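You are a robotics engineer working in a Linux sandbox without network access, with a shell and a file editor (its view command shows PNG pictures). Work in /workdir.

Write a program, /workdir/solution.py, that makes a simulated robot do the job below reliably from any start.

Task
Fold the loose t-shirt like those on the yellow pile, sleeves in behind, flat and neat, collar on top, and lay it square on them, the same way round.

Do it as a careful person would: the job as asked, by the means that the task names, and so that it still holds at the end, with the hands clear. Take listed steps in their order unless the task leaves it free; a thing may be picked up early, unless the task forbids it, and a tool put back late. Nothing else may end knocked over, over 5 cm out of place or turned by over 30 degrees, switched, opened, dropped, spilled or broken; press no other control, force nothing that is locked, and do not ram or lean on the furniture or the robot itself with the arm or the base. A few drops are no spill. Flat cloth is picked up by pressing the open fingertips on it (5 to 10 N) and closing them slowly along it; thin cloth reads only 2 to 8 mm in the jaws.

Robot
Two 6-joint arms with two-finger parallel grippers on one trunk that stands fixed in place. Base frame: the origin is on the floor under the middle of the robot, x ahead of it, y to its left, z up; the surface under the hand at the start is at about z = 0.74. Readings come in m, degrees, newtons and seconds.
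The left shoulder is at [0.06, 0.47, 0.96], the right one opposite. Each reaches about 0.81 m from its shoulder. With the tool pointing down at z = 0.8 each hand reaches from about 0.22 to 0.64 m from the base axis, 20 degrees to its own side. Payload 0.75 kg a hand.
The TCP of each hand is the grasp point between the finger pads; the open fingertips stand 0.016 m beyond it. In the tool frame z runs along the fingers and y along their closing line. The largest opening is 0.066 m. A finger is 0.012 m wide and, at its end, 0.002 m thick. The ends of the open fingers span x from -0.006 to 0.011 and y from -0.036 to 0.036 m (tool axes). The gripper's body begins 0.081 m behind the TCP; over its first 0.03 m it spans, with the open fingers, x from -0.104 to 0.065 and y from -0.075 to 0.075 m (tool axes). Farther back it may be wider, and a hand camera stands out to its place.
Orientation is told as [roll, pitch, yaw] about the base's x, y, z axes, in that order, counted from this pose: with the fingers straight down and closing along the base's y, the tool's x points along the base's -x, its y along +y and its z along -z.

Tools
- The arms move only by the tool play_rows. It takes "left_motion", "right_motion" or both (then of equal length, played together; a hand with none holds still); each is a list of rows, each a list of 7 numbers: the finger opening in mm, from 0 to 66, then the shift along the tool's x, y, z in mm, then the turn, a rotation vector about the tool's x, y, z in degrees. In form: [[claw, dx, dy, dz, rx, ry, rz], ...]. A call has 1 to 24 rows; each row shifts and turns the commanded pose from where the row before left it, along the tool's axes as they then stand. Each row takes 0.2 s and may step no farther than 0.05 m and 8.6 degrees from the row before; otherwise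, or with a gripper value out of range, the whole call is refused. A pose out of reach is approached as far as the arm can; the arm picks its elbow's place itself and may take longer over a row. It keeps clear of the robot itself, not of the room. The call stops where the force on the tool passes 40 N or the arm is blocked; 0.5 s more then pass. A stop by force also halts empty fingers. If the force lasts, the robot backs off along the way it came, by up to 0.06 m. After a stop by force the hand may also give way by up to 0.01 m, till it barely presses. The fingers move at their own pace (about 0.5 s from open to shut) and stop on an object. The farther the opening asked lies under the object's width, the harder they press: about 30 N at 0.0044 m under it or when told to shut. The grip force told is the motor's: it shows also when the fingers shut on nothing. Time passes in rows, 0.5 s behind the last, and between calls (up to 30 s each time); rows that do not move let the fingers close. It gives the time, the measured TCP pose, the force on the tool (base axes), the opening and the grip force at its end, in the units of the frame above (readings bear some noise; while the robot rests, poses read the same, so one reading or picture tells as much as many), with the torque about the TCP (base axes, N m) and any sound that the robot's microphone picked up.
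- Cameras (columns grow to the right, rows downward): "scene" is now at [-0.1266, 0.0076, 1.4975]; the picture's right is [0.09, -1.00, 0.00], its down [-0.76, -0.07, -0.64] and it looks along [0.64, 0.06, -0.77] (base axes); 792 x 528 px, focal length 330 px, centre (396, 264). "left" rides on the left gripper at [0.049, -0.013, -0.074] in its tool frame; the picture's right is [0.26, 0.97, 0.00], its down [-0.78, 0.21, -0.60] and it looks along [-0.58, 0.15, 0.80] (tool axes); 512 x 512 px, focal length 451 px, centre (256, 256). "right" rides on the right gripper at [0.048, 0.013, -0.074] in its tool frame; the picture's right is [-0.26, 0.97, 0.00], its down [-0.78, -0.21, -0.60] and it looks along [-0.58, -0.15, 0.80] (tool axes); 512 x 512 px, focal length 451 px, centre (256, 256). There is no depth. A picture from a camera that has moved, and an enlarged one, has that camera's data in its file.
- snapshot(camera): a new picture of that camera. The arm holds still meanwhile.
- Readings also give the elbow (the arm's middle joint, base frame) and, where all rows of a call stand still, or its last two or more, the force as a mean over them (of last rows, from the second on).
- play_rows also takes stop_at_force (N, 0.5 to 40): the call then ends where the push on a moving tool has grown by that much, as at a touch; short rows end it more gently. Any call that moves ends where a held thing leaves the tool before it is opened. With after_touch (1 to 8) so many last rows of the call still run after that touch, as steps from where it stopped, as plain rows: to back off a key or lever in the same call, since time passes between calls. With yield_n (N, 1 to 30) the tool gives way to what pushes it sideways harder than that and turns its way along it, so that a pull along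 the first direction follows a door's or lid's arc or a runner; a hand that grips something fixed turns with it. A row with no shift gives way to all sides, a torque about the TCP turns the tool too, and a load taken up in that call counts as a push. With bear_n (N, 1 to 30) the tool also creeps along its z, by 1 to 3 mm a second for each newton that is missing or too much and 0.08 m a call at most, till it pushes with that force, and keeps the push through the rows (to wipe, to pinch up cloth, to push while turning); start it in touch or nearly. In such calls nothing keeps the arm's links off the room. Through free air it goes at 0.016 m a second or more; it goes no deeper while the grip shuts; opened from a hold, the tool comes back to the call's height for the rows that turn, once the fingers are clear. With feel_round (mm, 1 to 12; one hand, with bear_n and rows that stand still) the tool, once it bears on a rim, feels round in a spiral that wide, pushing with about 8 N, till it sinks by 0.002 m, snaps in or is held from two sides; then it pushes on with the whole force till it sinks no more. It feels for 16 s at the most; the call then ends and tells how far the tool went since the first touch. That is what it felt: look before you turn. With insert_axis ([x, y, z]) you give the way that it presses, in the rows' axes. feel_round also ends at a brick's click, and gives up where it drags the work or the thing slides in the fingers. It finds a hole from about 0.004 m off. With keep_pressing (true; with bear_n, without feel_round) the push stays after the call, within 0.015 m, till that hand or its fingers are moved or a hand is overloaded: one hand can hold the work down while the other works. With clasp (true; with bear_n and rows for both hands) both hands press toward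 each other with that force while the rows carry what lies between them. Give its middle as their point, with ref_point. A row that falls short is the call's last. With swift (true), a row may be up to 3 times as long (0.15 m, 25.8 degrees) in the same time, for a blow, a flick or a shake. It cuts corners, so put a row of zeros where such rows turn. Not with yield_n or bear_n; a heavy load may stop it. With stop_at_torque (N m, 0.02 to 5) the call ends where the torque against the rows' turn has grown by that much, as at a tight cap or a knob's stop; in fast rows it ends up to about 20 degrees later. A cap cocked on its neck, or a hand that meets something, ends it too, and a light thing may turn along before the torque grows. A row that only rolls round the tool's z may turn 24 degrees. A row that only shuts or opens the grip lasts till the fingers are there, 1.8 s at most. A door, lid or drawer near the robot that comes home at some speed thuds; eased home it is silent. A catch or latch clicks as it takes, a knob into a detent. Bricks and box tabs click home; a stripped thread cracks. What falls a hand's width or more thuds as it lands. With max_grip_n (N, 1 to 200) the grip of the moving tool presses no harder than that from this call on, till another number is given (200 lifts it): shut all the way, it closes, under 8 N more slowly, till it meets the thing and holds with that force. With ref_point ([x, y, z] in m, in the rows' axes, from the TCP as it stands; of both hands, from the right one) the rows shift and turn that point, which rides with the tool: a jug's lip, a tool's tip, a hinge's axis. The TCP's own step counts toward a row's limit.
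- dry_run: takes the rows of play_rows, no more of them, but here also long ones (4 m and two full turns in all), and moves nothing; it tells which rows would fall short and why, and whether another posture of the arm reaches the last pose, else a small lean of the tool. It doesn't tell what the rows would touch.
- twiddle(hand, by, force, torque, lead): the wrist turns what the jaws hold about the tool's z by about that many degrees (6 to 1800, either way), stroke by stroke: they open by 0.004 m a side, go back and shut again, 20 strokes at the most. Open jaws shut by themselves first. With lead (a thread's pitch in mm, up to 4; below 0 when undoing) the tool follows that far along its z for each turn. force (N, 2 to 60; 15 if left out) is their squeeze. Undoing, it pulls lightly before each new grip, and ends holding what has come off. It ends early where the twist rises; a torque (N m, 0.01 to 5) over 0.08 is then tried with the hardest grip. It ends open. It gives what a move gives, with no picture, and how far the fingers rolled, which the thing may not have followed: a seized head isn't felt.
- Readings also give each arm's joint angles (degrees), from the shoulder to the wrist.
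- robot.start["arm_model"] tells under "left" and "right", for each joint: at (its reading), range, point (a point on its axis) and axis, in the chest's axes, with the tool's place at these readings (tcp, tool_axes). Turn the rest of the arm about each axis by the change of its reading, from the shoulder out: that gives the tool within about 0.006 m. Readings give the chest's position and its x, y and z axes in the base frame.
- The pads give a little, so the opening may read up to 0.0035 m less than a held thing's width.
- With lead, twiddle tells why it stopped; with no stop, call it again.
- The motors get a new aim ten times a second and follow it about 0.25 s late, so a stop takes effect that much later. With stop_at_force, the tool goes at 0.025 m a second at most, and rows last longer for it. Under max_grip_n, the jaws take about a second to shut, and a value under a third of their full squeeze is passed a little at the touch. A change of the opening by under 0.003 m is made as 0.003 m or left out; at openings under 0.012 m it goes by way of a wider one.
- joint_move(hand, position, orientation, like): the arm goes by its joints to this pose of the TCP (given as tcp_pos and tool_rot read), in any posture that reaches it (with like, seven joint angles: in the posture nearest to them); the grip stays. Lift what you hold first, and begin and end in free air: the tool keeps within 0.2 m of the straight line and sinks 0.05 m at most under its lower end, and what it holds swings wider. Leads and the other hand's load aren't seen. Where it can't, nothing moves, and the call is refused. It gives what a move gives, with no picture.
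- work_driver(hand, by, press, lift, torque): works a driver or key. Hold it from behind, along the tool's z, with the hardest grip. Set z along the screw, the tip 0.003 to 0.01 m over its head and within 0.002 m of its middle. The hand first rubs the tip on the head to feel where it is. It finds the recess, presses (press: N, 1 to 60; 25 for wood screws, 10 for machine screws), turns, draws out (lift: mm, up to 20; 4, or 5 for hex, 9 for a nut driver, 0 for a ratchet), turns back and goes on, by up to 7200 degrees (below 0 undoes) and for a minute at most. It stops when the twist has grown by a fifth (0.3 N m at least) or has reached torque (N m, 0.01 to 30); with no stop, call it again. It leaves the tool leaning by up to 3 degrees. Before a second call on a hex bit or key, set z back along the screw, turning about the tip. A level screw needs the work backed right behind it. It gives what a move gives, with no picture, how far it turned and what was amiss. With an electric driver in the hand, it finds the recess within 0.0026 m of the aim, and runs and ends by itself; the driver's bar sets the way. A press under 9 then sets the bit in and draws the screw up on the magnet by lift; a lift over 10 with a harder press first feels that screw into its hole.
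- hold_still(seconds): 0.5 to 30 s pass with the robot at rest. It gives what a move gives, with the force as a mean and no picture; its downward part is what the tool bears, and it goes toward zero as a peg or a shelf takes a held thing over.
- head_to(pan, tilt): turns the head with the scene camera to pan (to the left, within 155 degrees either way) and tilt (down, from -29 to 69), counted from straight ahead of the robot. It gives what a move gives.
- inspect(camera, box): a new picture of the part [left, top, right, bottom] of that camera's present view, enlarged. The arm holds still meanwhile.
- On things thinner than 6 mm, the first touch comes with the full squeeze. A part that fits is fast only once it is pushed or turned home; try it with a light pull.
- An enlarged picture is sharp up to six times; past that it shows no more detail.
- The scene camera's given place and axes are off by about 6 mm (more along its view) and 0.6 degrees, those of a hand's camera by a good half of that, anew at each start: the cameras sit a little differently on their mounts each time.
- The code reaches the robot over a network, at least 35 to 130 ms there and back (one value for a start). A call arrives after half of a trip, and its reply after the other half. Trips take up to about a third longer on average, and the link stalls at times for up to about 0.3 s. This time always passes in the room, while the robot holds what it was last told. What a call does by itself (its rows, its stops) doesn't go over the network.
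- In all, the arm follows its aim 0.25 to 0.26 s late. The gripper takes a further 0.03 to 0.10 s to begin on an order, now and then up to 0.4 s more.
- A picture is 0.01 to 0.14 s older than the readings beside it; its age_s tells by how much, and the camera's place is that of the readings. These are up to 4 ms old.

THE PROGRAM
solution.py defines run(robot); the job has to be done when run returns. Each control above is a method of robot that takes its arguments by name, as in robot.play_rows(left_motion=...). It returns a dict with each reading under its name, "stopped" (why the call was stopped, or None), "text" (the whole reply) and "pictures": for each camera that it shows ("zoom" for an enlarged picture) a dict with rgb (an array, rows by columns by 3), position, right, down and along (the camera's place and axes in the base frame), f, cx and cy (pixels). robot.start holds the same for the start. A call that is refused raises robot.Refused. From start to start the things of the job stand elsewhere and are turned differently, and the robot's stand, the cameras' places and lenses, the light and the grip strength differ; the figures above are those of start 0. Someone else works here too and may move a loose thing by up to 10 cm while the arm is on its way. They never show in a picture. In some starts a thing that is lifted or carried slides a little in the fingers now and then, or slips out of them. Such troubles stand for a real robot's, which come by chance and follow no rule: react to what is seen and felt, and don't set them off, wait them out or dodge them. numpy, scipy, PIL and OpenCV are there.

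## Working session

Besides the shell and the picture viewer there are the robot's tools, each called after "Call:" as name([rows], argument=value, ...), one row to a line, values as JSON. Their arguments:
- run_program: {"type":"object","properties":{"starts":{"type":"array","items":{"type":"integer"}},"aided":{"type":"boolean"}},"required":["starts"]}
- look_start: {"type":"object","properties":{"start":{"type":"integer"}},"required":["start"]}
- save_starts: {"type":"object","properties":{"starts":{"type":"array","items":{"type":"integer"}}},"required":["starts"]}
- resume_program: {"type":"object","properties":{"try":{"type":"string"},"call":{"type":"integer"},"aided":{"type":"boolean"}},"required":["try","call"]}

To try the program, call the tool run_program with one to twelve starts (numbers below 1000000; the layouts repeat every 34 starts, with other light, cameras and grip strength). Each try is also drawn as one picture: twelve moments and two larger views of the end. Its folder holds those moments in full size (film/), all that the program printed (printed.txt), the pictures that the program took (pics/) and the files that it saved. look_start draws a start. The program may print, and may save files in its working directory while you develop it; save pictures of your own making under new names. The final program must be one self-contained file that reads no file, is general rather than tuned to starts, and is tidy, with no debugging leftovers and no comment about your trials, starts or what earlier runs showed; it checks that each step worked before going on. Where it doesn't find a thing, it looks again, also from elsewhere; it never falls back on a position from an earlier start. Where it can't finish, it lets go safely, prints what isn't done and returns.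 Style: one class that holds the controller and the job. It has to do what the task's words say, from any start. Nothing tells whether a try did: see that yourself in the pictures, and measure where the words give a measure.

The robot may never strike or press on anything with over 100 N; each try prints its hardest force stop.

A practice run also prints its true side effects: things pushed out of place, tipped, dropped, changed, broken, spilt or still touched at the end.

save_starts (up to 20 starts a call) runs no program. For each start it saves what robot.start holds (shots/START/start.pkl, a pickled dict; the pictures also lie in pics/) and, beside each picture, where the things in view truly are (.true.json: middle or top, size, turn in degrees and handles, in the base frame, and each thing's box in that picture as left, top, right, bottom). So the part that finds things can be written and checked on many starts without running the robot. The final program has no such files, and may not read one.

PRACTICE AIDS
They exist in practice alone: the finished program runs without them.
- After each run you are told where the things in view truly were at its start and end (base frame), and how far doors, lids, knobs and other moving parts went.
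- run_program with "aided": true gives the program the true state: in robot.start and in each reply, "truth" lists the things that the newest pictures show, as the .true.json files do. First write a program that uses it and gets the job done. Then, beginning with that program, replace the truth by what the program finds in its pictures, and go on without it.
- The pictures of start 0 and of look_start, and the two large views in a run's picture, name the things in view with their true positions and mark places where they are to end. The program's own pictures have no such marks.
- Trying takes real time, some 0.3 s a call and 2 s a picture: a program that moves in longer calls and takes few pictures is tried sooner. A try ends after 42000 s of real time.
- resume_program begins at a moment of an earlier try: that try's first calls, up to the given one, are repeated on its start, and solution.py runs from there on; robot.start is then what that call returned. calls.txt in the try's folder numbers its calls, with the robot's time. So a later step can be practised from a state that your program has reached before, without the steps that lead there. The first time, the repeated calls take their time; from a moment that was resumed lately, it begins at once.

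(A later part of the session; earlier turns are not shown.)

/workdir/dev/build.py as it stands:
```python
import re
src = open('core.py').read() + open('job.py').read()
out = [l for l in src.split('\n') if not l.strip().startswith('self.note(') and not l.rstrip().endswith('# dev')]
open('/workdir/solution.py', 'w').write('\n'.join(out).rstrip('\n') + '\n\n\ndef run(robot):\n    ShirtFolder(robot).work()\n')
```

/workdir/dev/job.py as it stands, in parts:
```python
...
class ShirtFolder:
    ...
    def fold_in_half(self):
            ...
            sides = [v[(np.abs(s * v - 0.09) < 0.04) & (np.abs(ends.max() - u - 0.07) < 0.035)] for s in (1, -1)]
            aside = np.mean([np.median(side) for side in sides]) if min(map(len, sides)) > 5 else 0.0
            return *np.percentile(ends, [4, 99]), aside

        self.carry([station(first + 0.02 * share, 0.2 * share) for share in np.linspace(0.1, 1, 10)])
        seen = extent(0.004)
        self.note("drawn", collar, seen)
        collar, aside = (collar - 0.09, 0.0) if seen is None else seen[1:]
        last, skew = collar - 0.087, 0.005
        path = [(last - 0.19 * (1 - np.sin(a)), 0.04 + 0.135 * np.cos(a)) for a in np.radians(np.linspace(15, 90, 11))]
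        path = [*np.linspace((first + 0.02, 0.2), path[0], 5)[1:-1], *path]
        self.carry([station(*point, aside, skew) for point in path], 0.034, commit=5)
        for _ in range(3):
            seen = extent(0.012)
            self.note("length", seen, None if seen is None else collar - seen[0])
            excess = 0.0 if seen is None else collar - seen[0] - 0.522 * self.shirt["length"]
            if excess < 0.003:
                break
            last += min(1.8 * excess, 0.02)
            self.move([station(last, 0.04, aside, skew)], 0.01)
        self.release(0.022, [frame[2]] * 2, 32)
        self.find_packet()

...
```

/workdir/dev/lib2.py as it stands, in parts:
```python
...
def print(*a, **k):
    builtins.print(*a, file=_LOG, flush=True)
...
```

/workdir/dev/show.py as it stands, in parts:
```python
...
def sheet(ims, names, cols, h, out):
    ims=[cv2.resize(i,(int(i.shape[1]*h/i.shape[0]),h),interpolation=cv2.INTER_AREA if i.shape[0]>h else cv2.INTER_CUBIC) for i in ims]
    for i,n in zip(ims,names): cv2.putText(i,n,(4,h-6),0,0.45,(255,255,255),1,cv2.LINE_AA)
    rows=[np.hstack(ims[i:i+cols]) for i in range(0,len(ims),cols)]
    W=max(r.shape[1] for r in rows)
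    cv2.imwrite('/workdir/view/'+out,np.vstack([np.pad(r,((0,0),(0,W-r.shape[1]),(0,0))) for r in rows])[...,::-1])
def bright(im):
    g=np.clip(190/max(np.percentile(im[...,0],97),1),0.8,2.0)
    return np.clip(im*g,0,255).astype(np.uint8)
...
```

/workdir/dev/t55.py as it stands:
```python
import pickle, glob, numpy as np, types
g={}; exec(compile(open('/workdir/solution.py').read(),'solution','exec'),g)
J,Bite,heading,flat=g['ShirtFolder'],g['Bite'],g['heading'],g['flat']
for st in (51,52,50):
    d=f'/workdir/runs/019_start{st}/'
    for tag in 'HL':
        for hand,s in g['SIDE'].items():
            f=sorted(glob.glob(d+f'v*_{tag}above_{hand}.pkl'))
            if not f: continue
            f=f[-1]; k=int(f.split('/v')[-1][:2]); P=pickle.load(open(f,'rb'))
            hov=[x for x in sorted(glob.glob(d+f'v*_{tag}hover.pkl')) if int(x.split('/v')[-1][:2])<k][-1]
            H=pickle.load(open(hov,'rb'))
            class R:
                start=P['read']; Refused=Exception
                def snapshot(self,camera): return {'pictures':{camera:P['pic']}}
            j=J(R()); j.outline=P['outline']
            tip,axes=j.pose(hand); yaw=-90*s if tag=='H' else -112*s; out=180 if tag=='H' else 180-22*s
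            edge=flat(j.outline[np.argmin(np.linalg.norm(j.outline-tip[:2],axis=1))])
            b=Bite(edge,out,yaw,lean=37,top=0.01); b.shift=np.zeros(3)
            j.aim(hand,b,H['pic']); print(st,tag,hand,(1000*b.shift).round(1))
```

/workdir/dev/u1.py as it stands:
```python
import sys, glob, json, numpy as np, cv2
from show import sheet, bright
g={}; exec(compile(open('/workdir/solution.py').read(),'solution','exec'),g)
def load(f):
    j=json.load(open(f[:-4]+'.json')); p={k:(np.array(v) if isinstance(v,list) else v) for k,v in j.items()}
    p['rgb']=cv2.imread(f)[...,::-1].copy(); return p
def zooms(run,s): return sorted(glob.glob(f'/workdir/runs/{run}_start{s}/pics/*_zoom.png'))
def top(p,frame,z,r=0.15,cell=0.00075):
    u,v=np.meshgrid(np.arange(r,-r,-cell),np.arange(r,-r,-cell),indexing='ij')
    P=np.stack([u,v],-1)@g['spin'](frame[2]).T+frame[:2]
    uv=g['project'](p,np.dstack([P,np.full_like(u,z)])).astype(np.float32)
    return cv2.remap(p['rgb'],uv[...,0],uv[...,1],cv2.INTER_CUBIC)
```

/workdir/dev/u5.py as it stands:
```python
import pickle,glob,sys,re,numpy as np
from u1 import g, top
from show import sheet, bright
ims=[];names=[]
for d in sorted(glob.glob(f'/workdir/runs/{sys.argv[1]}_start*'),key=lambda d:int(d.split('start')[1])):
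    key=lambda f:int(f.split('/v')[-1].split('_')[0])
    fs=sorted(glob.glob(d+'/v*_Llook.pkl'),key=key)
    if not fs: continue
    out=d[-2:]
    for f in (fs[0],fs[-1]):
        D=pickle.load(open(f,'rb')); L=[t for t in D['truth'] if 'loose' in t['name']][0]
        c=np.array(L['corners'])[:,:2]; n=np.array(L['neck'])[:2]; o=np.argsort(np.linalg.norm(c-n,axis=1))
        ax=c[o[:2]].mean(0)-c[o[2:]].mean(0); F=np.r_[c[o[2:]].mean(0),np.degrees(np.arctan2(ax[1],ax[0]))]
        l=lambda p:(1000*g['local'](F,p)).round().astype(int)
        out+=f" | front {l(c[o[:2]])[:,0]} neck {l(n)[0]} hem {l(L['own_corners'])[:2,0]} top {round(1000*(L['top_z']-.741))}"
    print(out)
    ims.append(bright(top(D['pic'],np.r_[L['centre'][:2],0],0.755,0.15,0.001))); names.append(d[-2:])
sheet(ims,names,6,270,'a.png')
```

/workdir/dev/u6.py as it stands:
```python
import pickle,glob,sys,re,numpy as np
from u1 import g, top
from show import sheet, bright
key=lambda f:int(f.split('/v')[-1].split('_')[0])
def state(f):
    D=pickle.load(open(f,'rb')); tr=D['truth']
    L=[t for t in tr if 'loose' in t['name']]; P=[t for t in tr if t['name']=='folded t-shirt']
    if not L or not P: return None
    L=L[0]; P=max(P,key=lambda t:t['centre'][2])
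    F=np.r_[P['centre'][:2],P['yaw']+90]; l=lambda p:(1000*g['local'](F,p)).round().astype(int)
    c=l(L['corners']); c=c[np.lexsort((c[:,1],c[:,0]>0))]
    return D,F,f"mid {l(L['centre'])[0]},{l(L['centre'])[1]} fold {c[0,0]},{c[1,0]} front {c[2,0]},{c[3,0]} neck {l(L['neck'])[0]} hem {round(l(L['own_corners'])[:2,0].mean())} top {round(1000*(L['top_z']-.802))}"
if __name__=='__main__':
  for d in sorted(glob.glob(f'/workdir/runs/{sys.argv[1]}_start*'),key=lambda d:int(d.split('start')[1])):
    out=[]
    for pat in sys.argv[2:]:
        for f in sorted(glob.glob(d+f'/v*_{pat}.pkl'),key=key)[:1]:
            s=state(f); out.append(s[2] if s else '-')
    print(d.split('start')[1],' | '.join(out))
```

View /workdir/view/a.png

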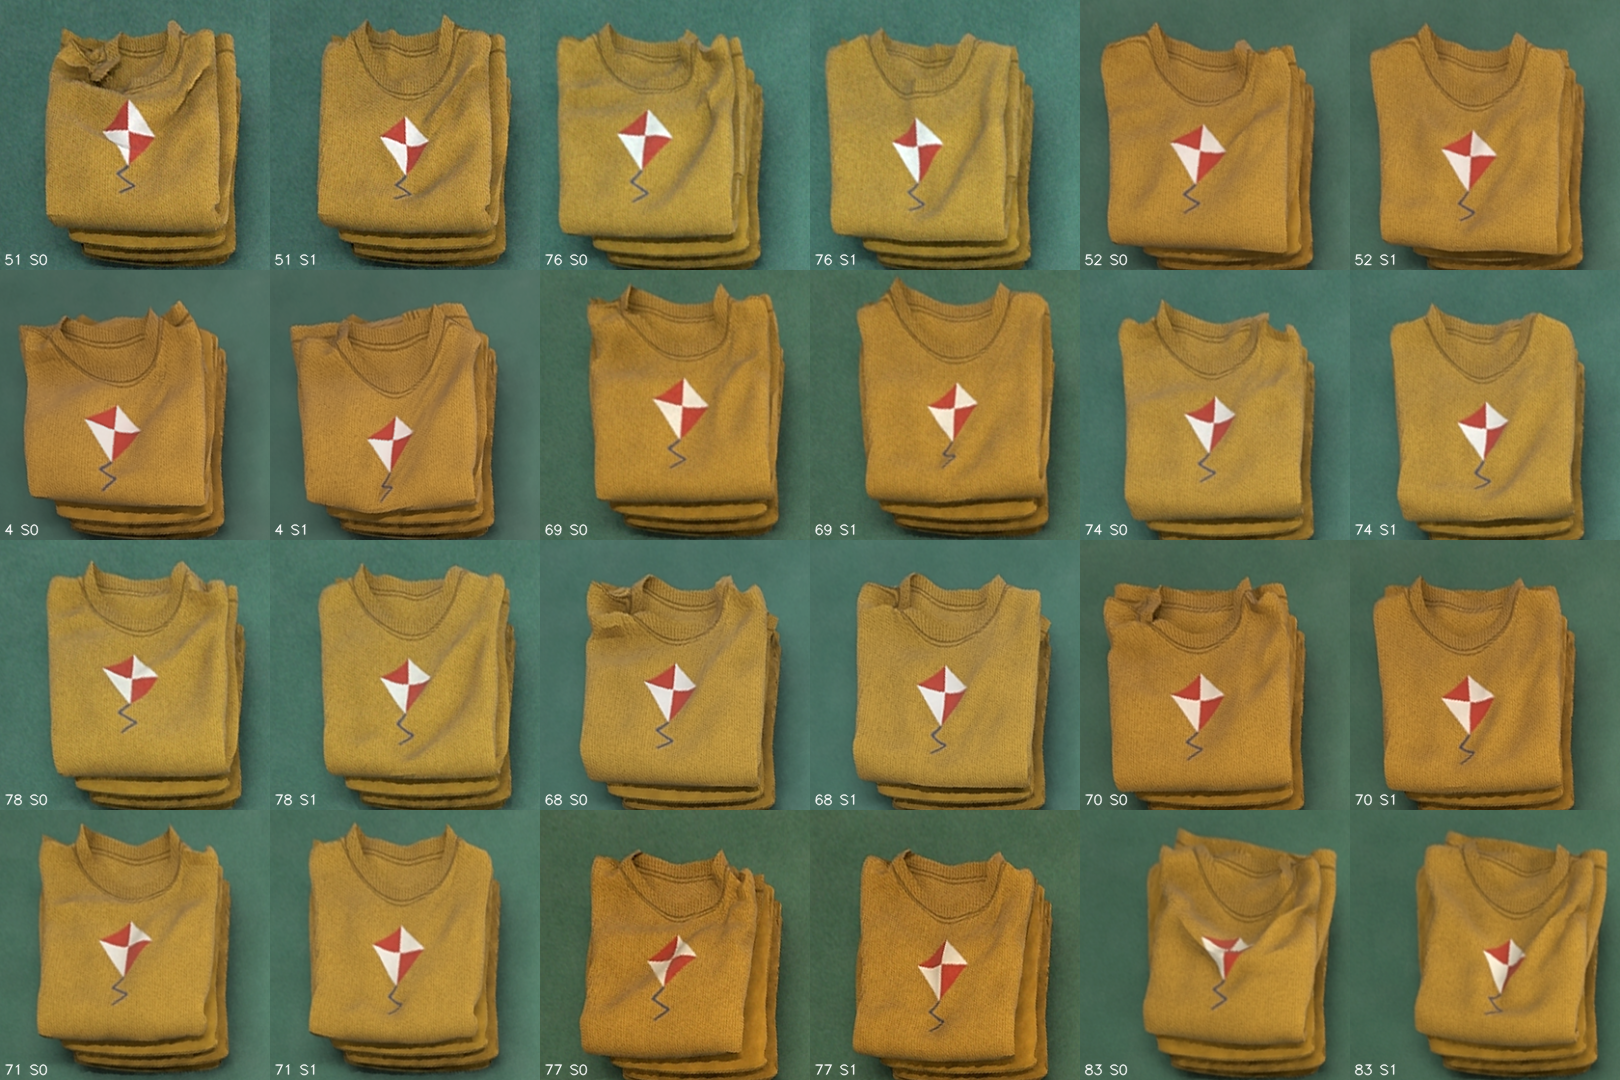

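```bash
cd /workdir/dev; python3 u5.py 021; for s in 83 4; do echo "-- $s"; sed -n '/#### step lay_on_pile/,/S0/p' ../runs/021_start$s/log.txt | grep -v "truth\|piles\|^pile\|^moved\|^top\|^folded" | sed -n '/^aim/,$p' | grep -v "^==" | cut -c1-170 | head -24; done; grep "^length\|^drawn" ../runs/021_start{83,4}/log.txt | sed 's/np.float64//g' | cut -c13-
```

```text
t4 | front [212 208] neck 216 hem [190 198] top 45 | front [211 208] neck 215 hem [191 198] top 42
51 | front [210 213] neck 221 hem [189 184] top 43 | front [210 212] neck 220 hem [189 183] top 34
52 | front [209 206] neck 218 hem [182 185] top 50 | front [209 208] neck 219 hem [185 184] top 41
68 | front [208 208] neck 215 hem [165 194] top 49 | front [208 207] neck 216 hem [167 190] top 42
69 | front [211 208] neck 217 hem [190 195] top 46 | front [208 209] neck 217 hem [190 192] top 40
70 | front [209 209] neck 217 hem [194 191] top 41 | front [209 211] neck 218 hem [194 190] top 39
71 | front [208 214] neck 219 hem [188 188] top 46 | front [214 208] neck 219 hem [189 189] top 38
74 | front [207 207] neck 216 hem [182 182] top 50 | front [209 210] neck 218 hem [185 184] top 46
76 | front [210 210] neck 220 hem [183 182] top 38 | front [211 209] neck 220 hem [183 179] top 34
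77 | front [219 212] neck 221 hem [190 189] top 41 | front [219 212] neck 222 hem [190 189] top 39
78 | front [207 206] neck 216 hem [190 181] top 45 | front [207 207] neck 217 hem [189 181] top 38
83 | front [215 211] neck 220 hem [194 195] top 34 | front [214 210] neck 219 hem [194 193] top 32
-- 83
aim left 40 [10.2 14.2] [-2. 26.] 1.0
tips left 0.005000000000000046 [-9.202  6.635  0.   ]
aim right 68 [-6.   8.4] [ 6.7 24.6] 1.0
tips right -0.018999999999999975 [ 6.252 25.631  0.   ]
  #109 n=5 l:[ 0.329 -0.073  0.747] e=[ 4 -3 11] F=[0 1 5] g=63.5 r:[ 0.349 -0.189  0.755] e=[ 3  7 16] F=[-5 -8 19] g=64.6 
  #112 n=14 l:[ 0.346 -0.085  0.749] e=[-1 -7 13] F=[-5  4  8] g=7.0 r:[ 0.369 -0.18   0.759] e=[ 2  7 11] F=[-4 -1  8] g=6.1 
  #115 n=6 l:[ 0.361 -0.077  0.828] e=[ -6   0 -23] F=[-2 -1 -3] g=6.5 r:[ 0.381 -0.183  0.843] e=[-6  3 -8] F=[ 0  2 -4] g=5.9 
lift check 135 -33
  #119 n=7 l:[ 0.347 -0.077  0.993] e=[ -2  -5 -18] F=[  5 -10   0] g=4.7 r:[ 0.352 -0.186  1.008] e=[-1  3 -3] F=[5 4 1] g=5.9 
  #121 n=14 l:[0.291 0.263 0.968] e=[-2 -3 10] F=[ 0 -1  2] g=4.7 r:[0.285 0.144 0.968] e=[1 1 9] F=[0 3 2] g=5.9 
  #123 n=15 l:[0.451 0.233 0.837] e=[-6 -5  3] F=[-5  0  1] g=4.7 r:[0.446 0.115 0.84 ] e=[-1  0  6] F=[-4 -6  2] g=5.9 
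miss [-28.7  18. ] False [6.2 1.2] 20
  #125 n=14 l:[0.295 0.264 0.961] e=[ 2 -2  2] F=[ 4 -4 -1] g=4.7 r:[0.285 0.147 0.942] e=[  2   4 -16] F=[ 2 10 -1] g=5.9 
  #127 n=16 l:[0.438 0.216 0.838] e=[-7 -4  4] F=[-4 -1  1] g=4.7 r:[0.429 0.097 0.841] e=[-1  0  7] F=[-2 -4  1] g=5.9 
miss [-41.6  -0.4] False [18.5 15.6] 0
lead [14.  17.8] -14
  #129 n=2 l:[0.454 0.212 0.837] e=[-6 -4  4] F=[-5  0  1] g=4.7 r:[0.441 0.097 0.841] e=[-1  1  7] F=[-5 -6  1] g=5.9 
miss [-32.7   2.3] False [ 5.2 10. ] -2
lead [18.1 25.8] -14
  #131 n=2 l:[0.458 0.212 0.838] e=[-5 -4  4] F=[-5  1  1] g=4.7 r:[0.449 0.096 0.84 ] e=[-1  2  6] F=[-6 -5  0] g=5.9 
miss [-26.4   3.2] False [-1.   6.7] -2
lead [18.1 31.2] -14
  #133 n=1 l:[0.459 0.212 0.838] e=[-5 -4  4] F=[-5  0  1] g=4.7 r:[0.453 0.095 0.84 ] e=[-2  2  6] F=[-5 -7  0] g=5.9 
miss [-23.6   3.2] False [-3.7  4.7] -3
-- 4
aim left 52 [ 3.4 23.5] [-6.8  2.7] 1.0
tips left -0.015999999999999973 [-13.649 -13.827   0.   ]
aim right 60 [-5.5 10. ] [ 3.1 -3.2] 1.0
tips right 0.00900000000000005 [ 4.159 -5.886  0.   ]
  #115 n=5 l:[ 0.331 -0.058  0.747] e=[ 2 -4 11] F=[-1  6  9] g=63.8 r:[ 0.351 -0.188  0.756] e=[ 5  7 17] F=[-4 -9 23] g=65.9 
  #118 n=14 l:[ 0.35  -0.07   0.747] e=[-1 -7 11] F=[-5  5  8] g=6.6 r:[ 0.368 -0.179  0.758] e=[0 6 9] F=[-6 -3  8] g=6.4 
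  #121 n=6 l:[ 0.364 -0.063  0.828] e=[ -7   1 -23] F=[ 0 -1 -4] g=6.2 r:[ 0.382 -0.182  0.841] e=[ -6   4 -10] F=[-2  2 -4] g=6.2 
lift check 81 -22
  #125 n=7 l:[ 0.353 -0.063  0.992] e=[ -1  -5 -19] F=[  6 -10   1] g=6.2 r:[ 0.354 -0.185  1.008] e=[ 2  2 -3] F=[5 4 0] g=6.1 
  #127 n=14 l:[0.282 0.269 0.964] e=[-1 -3  7] F=[ 0 -5  2] g=6.4 r:[0.272 0.14  0.97 ] e=[ 1  2 13] F=[1 7 2] g=6.2 
  #129 n=15 l:[0.44  0.235 0.836] e=[-8 -9  3] F=[-5 -3  2] g=6.4 r:[0.431 0.112 0.842] e=[-4  3 10] F=[-5 -4  1] g=6.1 
miss [-21.3  -3.3] False [-14.   -9.7] -7
  #131 n=14 l:[0.286 0.268 0.957] e=[ 2 -4 -1] F=[ 4 -5 -2] g=6.4 r:[0.273 0.141 0.943] e=[  2   3 -14] F=[ 2 11  0] g=6.1 
  #133 n=16 l:[0.417 0.246 0.835] e=[-7 -8  3] F=[-4 -2  2] g=6.4 r:[0.409 0.124 0.843] e=[-3  4 10] F=[-3 -4  2] g=6.1 
miss [-43.    7.1] False [-1.1  9.3] 0
lead [-17.    1.7] 13
  #135 n=1 l:[0.417 0.246 0.835] e=[-6 -8  3] F=[-5 -1  3] g=6.4 r:[0.414 0.123 0.841] e=[-4  5  9] F=[-5 -5  0] g=6.2 
miss [-40.8   7.1] False [-2.2  7.7] 0
lead [-17.    7.9] 13
  #137 n=1 l:[0.418 0.247 0.836] e=[-6 -8  3] F=[-3 -4  2] g=6.4 r:[0.419 0.124 0.841] e=[-6  6  9] F=[-5 -4  1] g=6.2 
miss [-38.1   6.7] False [-3.4  4.8] 1
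  #140 n=3 l:[0.438 0.255 0.834] e=[-2 -4  2] F=[-5  0  1] g=39.9 r:[0.439 0.11  0.838] e=[2 1 6] F=[2 4 2] g=40.0 
  #141 n=6 l:[0.463 0.261 0.898] e=[ -3  -4 -14] F=[ 0  0 -3] g=39.9 r:[0.461 0.089 0.888] e=[  0  -3 -25] F=[-1  0 -3] g=40.0 
  #142 n=11 l:[0.28  0.487 1.039] e=[ 0 -3 -6] F=[ 0 -1 -3] g=36.9 r:[ 0.302 -0.299  1.032] e=[ 2  1 -3] F=[4 4 2] g=37.1 
start83/log.txt:drawn 0.22727068807913364 ((-0.09022720694218371), (0.144067156461634), (0.005245147950599861))
start83/log.txt:length ((-0.09167446310108186), (0.13419862357086762), (0.0044895766072058155)) 0.2357416195627159
start4/log.txt:drawn 0.2268843618956254 ((-0.08896621304911077), (0.1386253922940998), (0.010437569071295609))
start4/log.txt:length ((-0.0935627266022598), (0.13008999296866125), (0.008018473499523324)) 0.2321881188963596
```

View /workdir/view/a.png

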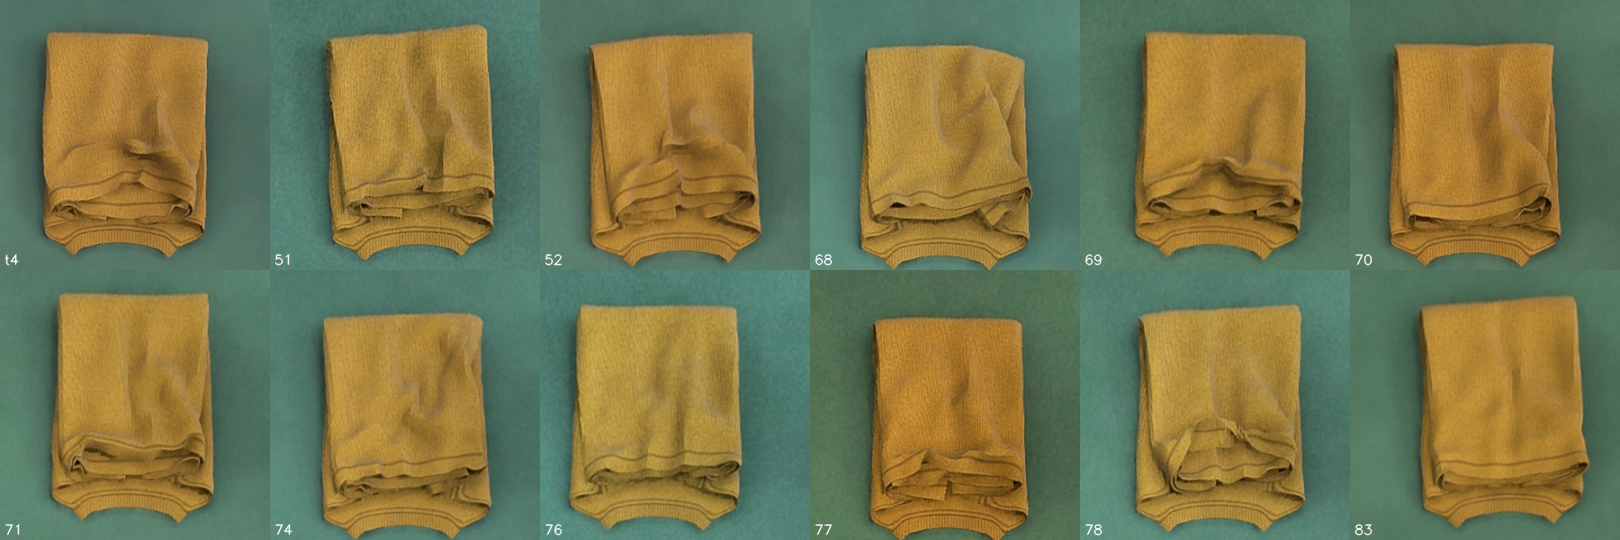

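```bash
cd /workdir/dev; cat > u9.py <<'E'
from u6 import *
for run in ('018','019','021'):
  for d in sorted(glob.glob(f'/workdir/runs/{run}_start*'),key=lambda d:int(d.split('start')[1])):
    log=open(d+'/log.txt').read()
    for m in re.finditer('lift check',log):
        b=[l for l in log[:m.start()].split('\n') if l.startswith('  #')][-2:]; a=[l for l in log[m.start():].split('\n') if l.startswith('  #')][:3]
        G=[re.findall(r'g=([\d.]+)',l) for l in b+a]
        y=[float(x.split()[1]) for x in re.findall(r'[lr]:\[([^\]]*)\]',b[1])]
        f=glob.glob(d+'/v*_Clook.pkl') if run!='021' else glob.glob(d+'/v*_S1.pkl'); s=state(f[0]) if f else None
        print(run,d.split('start')[1],'L',*[x[0] for x in G],'R',*[x[-1] for x in G],'span',round(1000*(y[0]-y[1])),log[m.end():m.end()+9].split('\n')[0],'|',s and s[2][4:])
E
python3 u9.py; grep -c "SETBACK" ../runs/01[5-9]*/log.txt | grep -v ":0"; grep "SETBACK" ../runs/01[5-9]*/log.txt | cut -c9- | uniq -c
```

```text
018 0 L 8.4 8.0 8.0 8.0 8.0 R 8.4 7.7 7.7 7.7 7.7 span 139  145 -19 | -14,2 fold -109,-111 front 91,89 neck 92 hem 77 top 31
018 3 L 7.5 7.2 7.2 7.2 7.2 R 6.4 6.4 6.1 6.1 6.1 span 129  115 -31 | -14,-2 fold -109,-111 front 89,86 neck 88 hem 79 top 40
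018 4 L 6.5 6.4 6.4 6.4 6.4 R 8.1 4.6 4.6 4.6 4.6 span 124  113 -21 | -14,1 fold -114,-106 front 93,93 neck 89 hem 85 top 32
018 5 L 4.7 4.7 4.6 4.6 4.6 R 6.8 6.3 6.3 6.1 6.1 span 130  137 -21 | -21,7 fold -114,-109 front 97,94 neck 70 hem 84 top 30
018 6 L 7.5 7.3 7.3 7.3 7.3 R 4.4 4.2 4.0 3.7 3.7 span 130  125 -30 | -13,-3 fold -116,-111 front 84,88 neck 93 hem 81 top 32
018 8 L 4.7 4.7 4.7 4.7 4.7 R 5.7 5.5 5.5 5.5 5.5 span 128  155 -47 | -16,4 fold -102,-109 front 85,84 neck 82 hem 76 top 38
018 9 L 5.7 5.7 5.7 5.7 5.7 R 4.1 4.1 4.1 4.1 4.1 span 132  143 -36 | -26,1 fold -117,-111 front 75,65 neck 76 hem 56 top 36
018 10 L 7.3 6.6 6.4 6.3 6.3 R 8.4 7.8 7.7 7.7 7.7 span 126  136 -24 | -9,-2 fold -101,-106 front 95,95 neck 95 hem 82 top 32
018 11 L 7.5 6.9 6.9 6.9 6.9 R 3.0 3.0 3.0 3.0 3.0 span 140  173 -23 | -46,7 fold -110,-130 front 54,58 neck 67 hem 2 top 42
018 13 L 6.5 6.1 6.1 6.1 6.1 R 4.0 3.6 3.6 3.6 3.6 span 115  129 -36 | -13,3 fold -111,-105 front 86,95 neck 91 hem 84 top 32
018 15 L 8.7 8.1 8.1 8.1 8.1 R 8.4 3.1 3.1 3.1 3.1 span 119  153 -43 | -8,-7 fold -115,-100 front 80,99 neck 97 hem 83 top 32
018 16 L 8.6 5.8 5.8 5.8 5.8 R 1.9 1.9 1.9 1.9 1.9 span 126  132 -36 | -40,0 fold -123,-111 front 39,79 neck 71 hem 16 top 50
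019 35 L 6.3 6.1 6.1 6.1 6.1 R 6.9 6.7 6.5 6.5 6.5 span 115  148 -35 | -17,0 fold -105,-114 front 78,83 neck 87 hem 74 top 35
019 36 L 7.3 7.1 7.0 7.1 7.0 R 8.2 7.8 7.8 7.9 7.9 span 129  157 -22 | -19,-4 fold -113,-112 front 80,91 neck 79 hem 81 top 31
019 39 L 7.0 6.7 6.7 6.7 6.7 R 7.7 7.7 7.4 7.2 7.2 span 129  121 -16 | -16,-1 fold -112,-113 front 86,93 neck 85 hem 81 top 42
019 41 L 8.3 7.9 7.9 7.9 7.9 R 6.8 6.8 6.8 6.8 6.8 span 133  97 -38 | -13,4 fold -116,-112 front 84,86 neck 97 hem 78 top 29
019 45 L 7.7 7.5 7.5 7.5 7.5 R 5.4 5.4 5.3 5.3 5.3 span 128  138 -26 | -13,2 fold -114,-110 front 84,85 neck 92 hem 85 top 30
019 46 L 7.4 7.0 7.0 7.0 7.0 R 7.0 7.0 7.0 7.0 7.0 span 130  124 -27 | -21,-2 fold -121,-113 front 79,95 neck 80 hem 78 top 29
019 47 L 8.8 8.8 8.4 8.4 8.4 R 7.2 6.8 6.8 6.8 6.8 span 121  141 -18 | -21,7 fold -116,-112 front 64,88 neck 83 hem 75 top 28
019 48 L 8.3 7.9 7.9 7.9 7.9 R 7.9 7.6 7.6 7.6 7.6 span 123  133 -50 | -19,-7 fold -110,-116 front 90,83 neck 82 hem 77 top 35
019 50 L 7.2 7.0 6.7 6.7 6.7 R 7.0 6.7 6.7 6.7 6.7 span 120  125 -19 | -11,-7 fold -98,-109 front 94,96 neck 90 hem 82 top 32
019 51 L 2.6 2.6 2.6 2.6 2.6 R 8.9 8.2 7.9 7.9 7.9 span 104  136 -40 | -24,-2 fold -74,-127 front 104,35 neck 77 hem 42 top 36
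019 53 L 6.5 6.2 6.2 6.2 6.2 R 7.1 6.8 6.8 6.5 6.5 span 126  127 -35 | -14,2 fold -107,-104 front 88,88 neck 88 hem 78 top 32
021 4 L 6.6 6.2 6.2 6.4 6.4 R 6.4 6.2 6.1 6.2 6.1 span 119  81 -22 | -20,3 fold -105,-108 front 106,78 neck 72 hem 82 top 37
021 51 L 6.7 6.7 6.7 6.7 6.7 R 8.6 7.7 7.7 7.7 7.7 span 115  116 -40 | -10,0 fold -102,-101 front 93,98 neck 97 hem 88 top 33
021 52 L 8.8 8.6 8.4 8.4 8.4 R 7.3 7.0 7.0 7.0 7.0 span 123  133 -36 | -12,8 fold -116,-105 front 89,95 neck 91 hem 88 top 28
021 68 L 7.0 7.0 6.9 7.0 7.0 R 7.2 7.0 6.8 6.8 6.8 span 132  131 -34 | -7,-1 fold -107,-97 front 86,102 neck 98 hem 79 top 34
021 69 L 8.7 7.8 7.8 7.8 7.8 R 8.4 7.8 7.8 7.8 7.8 span 126  129 -26 | -6,-6 fold -97,-103 front 103,96 neck 98 hem 92 top 31
021 70 L 7.1 6.9 6.9 6.9 6.9 R 8.0 7.6 7.6 7.6 7.6 span 127  132 -30 | -9,2 fold -102,-107 front 98,100 neck 91 hem 92 top 32
021 71 L 7.6 7.4 7.3 7.3 7.3 R 5.9 5.6 5.6 5.8 5.8 span 123  108 -15 | -12,1 fold -103,-106 front 81,95 neck 92 hem 85 top 31
021 74 L 7.7 7.6 7.4 7.4 7.4 R 7.1 6.9 6.6 6.3 6.3 span 128  102 -37 | -11,-2 fold -100,-105 front 84,92 neck 95 hem 82 top 31
021 76 L 7.6 7.3 7.1 7.1 7.1 R 7.0 6.7 6.7 6.6 6.6 span 130  68 -24 | -6,8 fold -109,-102 front 94,102 neck 94 hem 83 top 33
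021 77 L 8.6 8.2 8.2 8.2 8.2 R 6.9 6.6 6.6 6.7 6.7 span 124  123 -30 | -13,7 fold -108,-103 front 76,98 neck 90 hem 83 top 36
021 78 L 7.1 7.0 6.9 6.9 6.9 R 8.1 7.8 7.8 7.8 7.8 span 130  127 -37 | -5,-1 fold -102,-101 front 95,88 neck 101 hem 90 top 30
021 83 L 7.0 6.5 4.7 4.7 4.7 R 6.1 5.9 5.9 5.9 5.9 span 106  135 -33 | -10,-12 fold -107,-94 front 82,113 neck 84 hem 89 top 37
../runs/015_start4/log.txt:5
../runs/016_start4/log.txt:1
../runs/017_start11/log.txt:2
../runs/017_start13/log.txt:1
../runs/017_start4/log.txt:1
../runs/019_start52/log.txt:4
      1 015_start4/log.txt:SETBACK the fingers get no hold of the cloth
      4 015_start4/log.txt:SETBACK the fingers get the hem without the shoulders
      1 016_start4/log.txt:SETBACK the fingers get no hold of the cloth
      2 017_start11/log.txt:SETBACK the fingers get no hold of the cloth
      1 017_start13/log.txt:SETBACK the fingers get no hold of the cloth
      1 017_start4/log.txt:SETBACK the cloth slips out of the fingers
      4 019_start52/log.txt:SETBACK the fingers get no hold of the cloth
```

```bash
cd /workdir/dev; cat > u10.py <<'E'
from u6 import *
ims=[];names=[]
for s in (83,4,76):
    d=f'/workdir/runs/021_start{s}'
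    H=pickle.load(open(sorted(glob.glob(d+'/v*_Lhover.pkl'),key=key)[-1],'rb'))
    ims.append(bright(top(H['pic'],np.r_[(np.array(H['read']['left_tcp_pos'])+H['read']['right_tcp_pos'])[:2]/2,0],0.775,0.13,0.0008))); names.append(f'{s} hover')
    for t in ('pressed_left','pinched_left','lifted_left'):
        ims.append(bright(pickle.load(open(glob.glob(d+f'/v*_L{t}.pkl')[0],'rb'))['pic']['rgb'][::-1,::-1])); names.append(t)
    D=pickle.load(open(glob.glob(d+'/v*_Lheld.pkl') and sorted(glob.glob(d+'/v*_Lheld.pkl'),key=key)[0],'rb'))
    ims.append(bright(top(D['pic'],np.r_[(np.array(D['read']['left_tcp_pos'])+D['read']['right_tcp_pos'])[:2]/2,0],0.83,0.13,0.0008))); names.append('lifted')
sheet(ims,names,5,310,'a.png')
E
python3 u10.py
```

```text
(no output)
```

View /workdir/view/a.png

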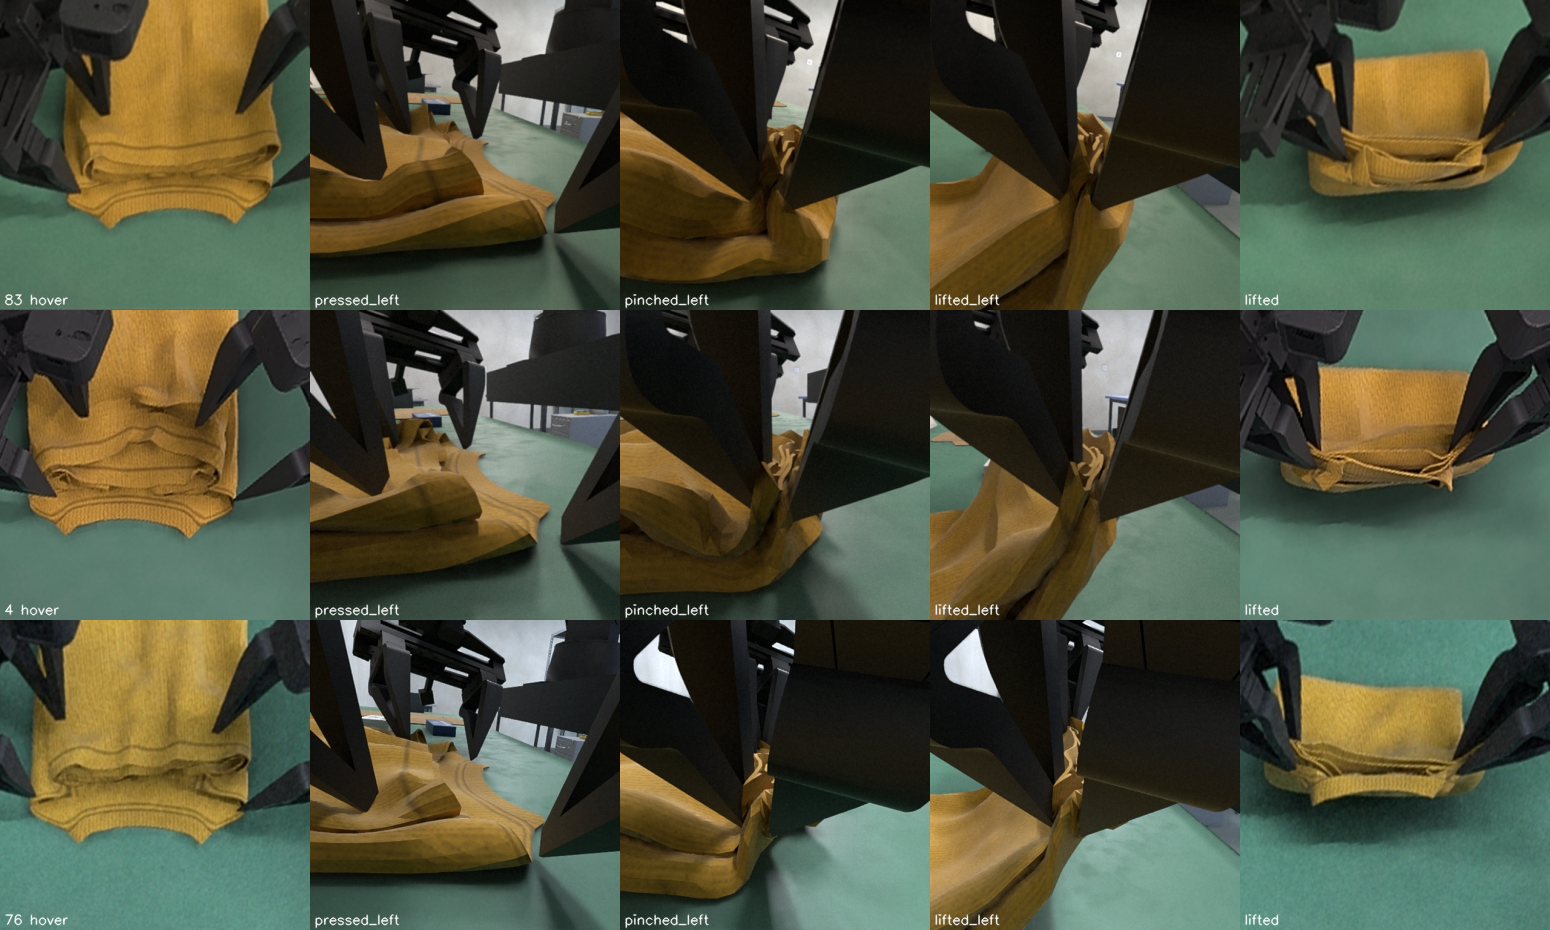

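```bash
cd /workdir/dev; python3 - <<'E'
s=open('job.py').read()
def rep(t,a,b):
    assert t.count(a)==1,a
    return t.replace(a,b)
s=rep(s,'collar - 0.087, 0.005','collar - 0.092, 0.005')
s=rep(s,'0.522 * self.shirt','0.53 * self.shirt')
open('job.py','w').write(s)
E
python3 build.py; diff solution20.py ../solution.py; awk 'length>120' ../solution.py; python3 fake3.py 0 2>&1 | tail -3; python3 t55.py | head -3
```

```text
19a20,27
> class Unfinished(Exception):
>     """The job cannot be finished."""
> 
> 
> class Setback(Exception):
>     """A step went wrong, but may be tried again."""
> 
> 
267a276,277
>     if len(a) < 5 or np.ptp(a) == 0:
>         raise Setback("the shirt has no straight edge where it should")
363,370d372
< class Unfinished(Exception):
<     """The job cannot be finished."""
< 
< 
< class Setback(Exception):
<     """A step went wrong, but may be tried again."""
< 
< 
838c840
<         last, skew = collar - 0.087, 0.005
---
>         last, skew = collar - 0.092, 0.005
844c846
<             excess = 0.0 if seen is None else collar - seen[0] - 0.522 * self.shirt["length"]
---
>             excess = 0.0 if seen is None else collar - seen[0] - 0.53 * self.shirt["length"]
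919c921
<             short = -self.size[0] / 2 - np.array([0.011, 0.007]) - np.polyval(fold, [0.065, -0.065])
---
>             short = -self.size[0] / 2 - np.array([0.003, -0.001]) - np.polyval(fold, [0.065, -0.065])
925c927
<         lead, aside = np.array([0.0, 0.011]), 0.006
---
>         lead, aside = np.array([0.008, 0.019]), 0.006
  push left [ 0.12 60.86] [ 0.50853524  0.45070243 23.78305073]
0 time 263.2 calls 158 [ 0.50853524  0.45070243 23.78305073]

51 H left [-5.8  6.   0. ]
51 H right [1.5 7.  0. ]
51 L left [-3.4  3.5  0. ]
```

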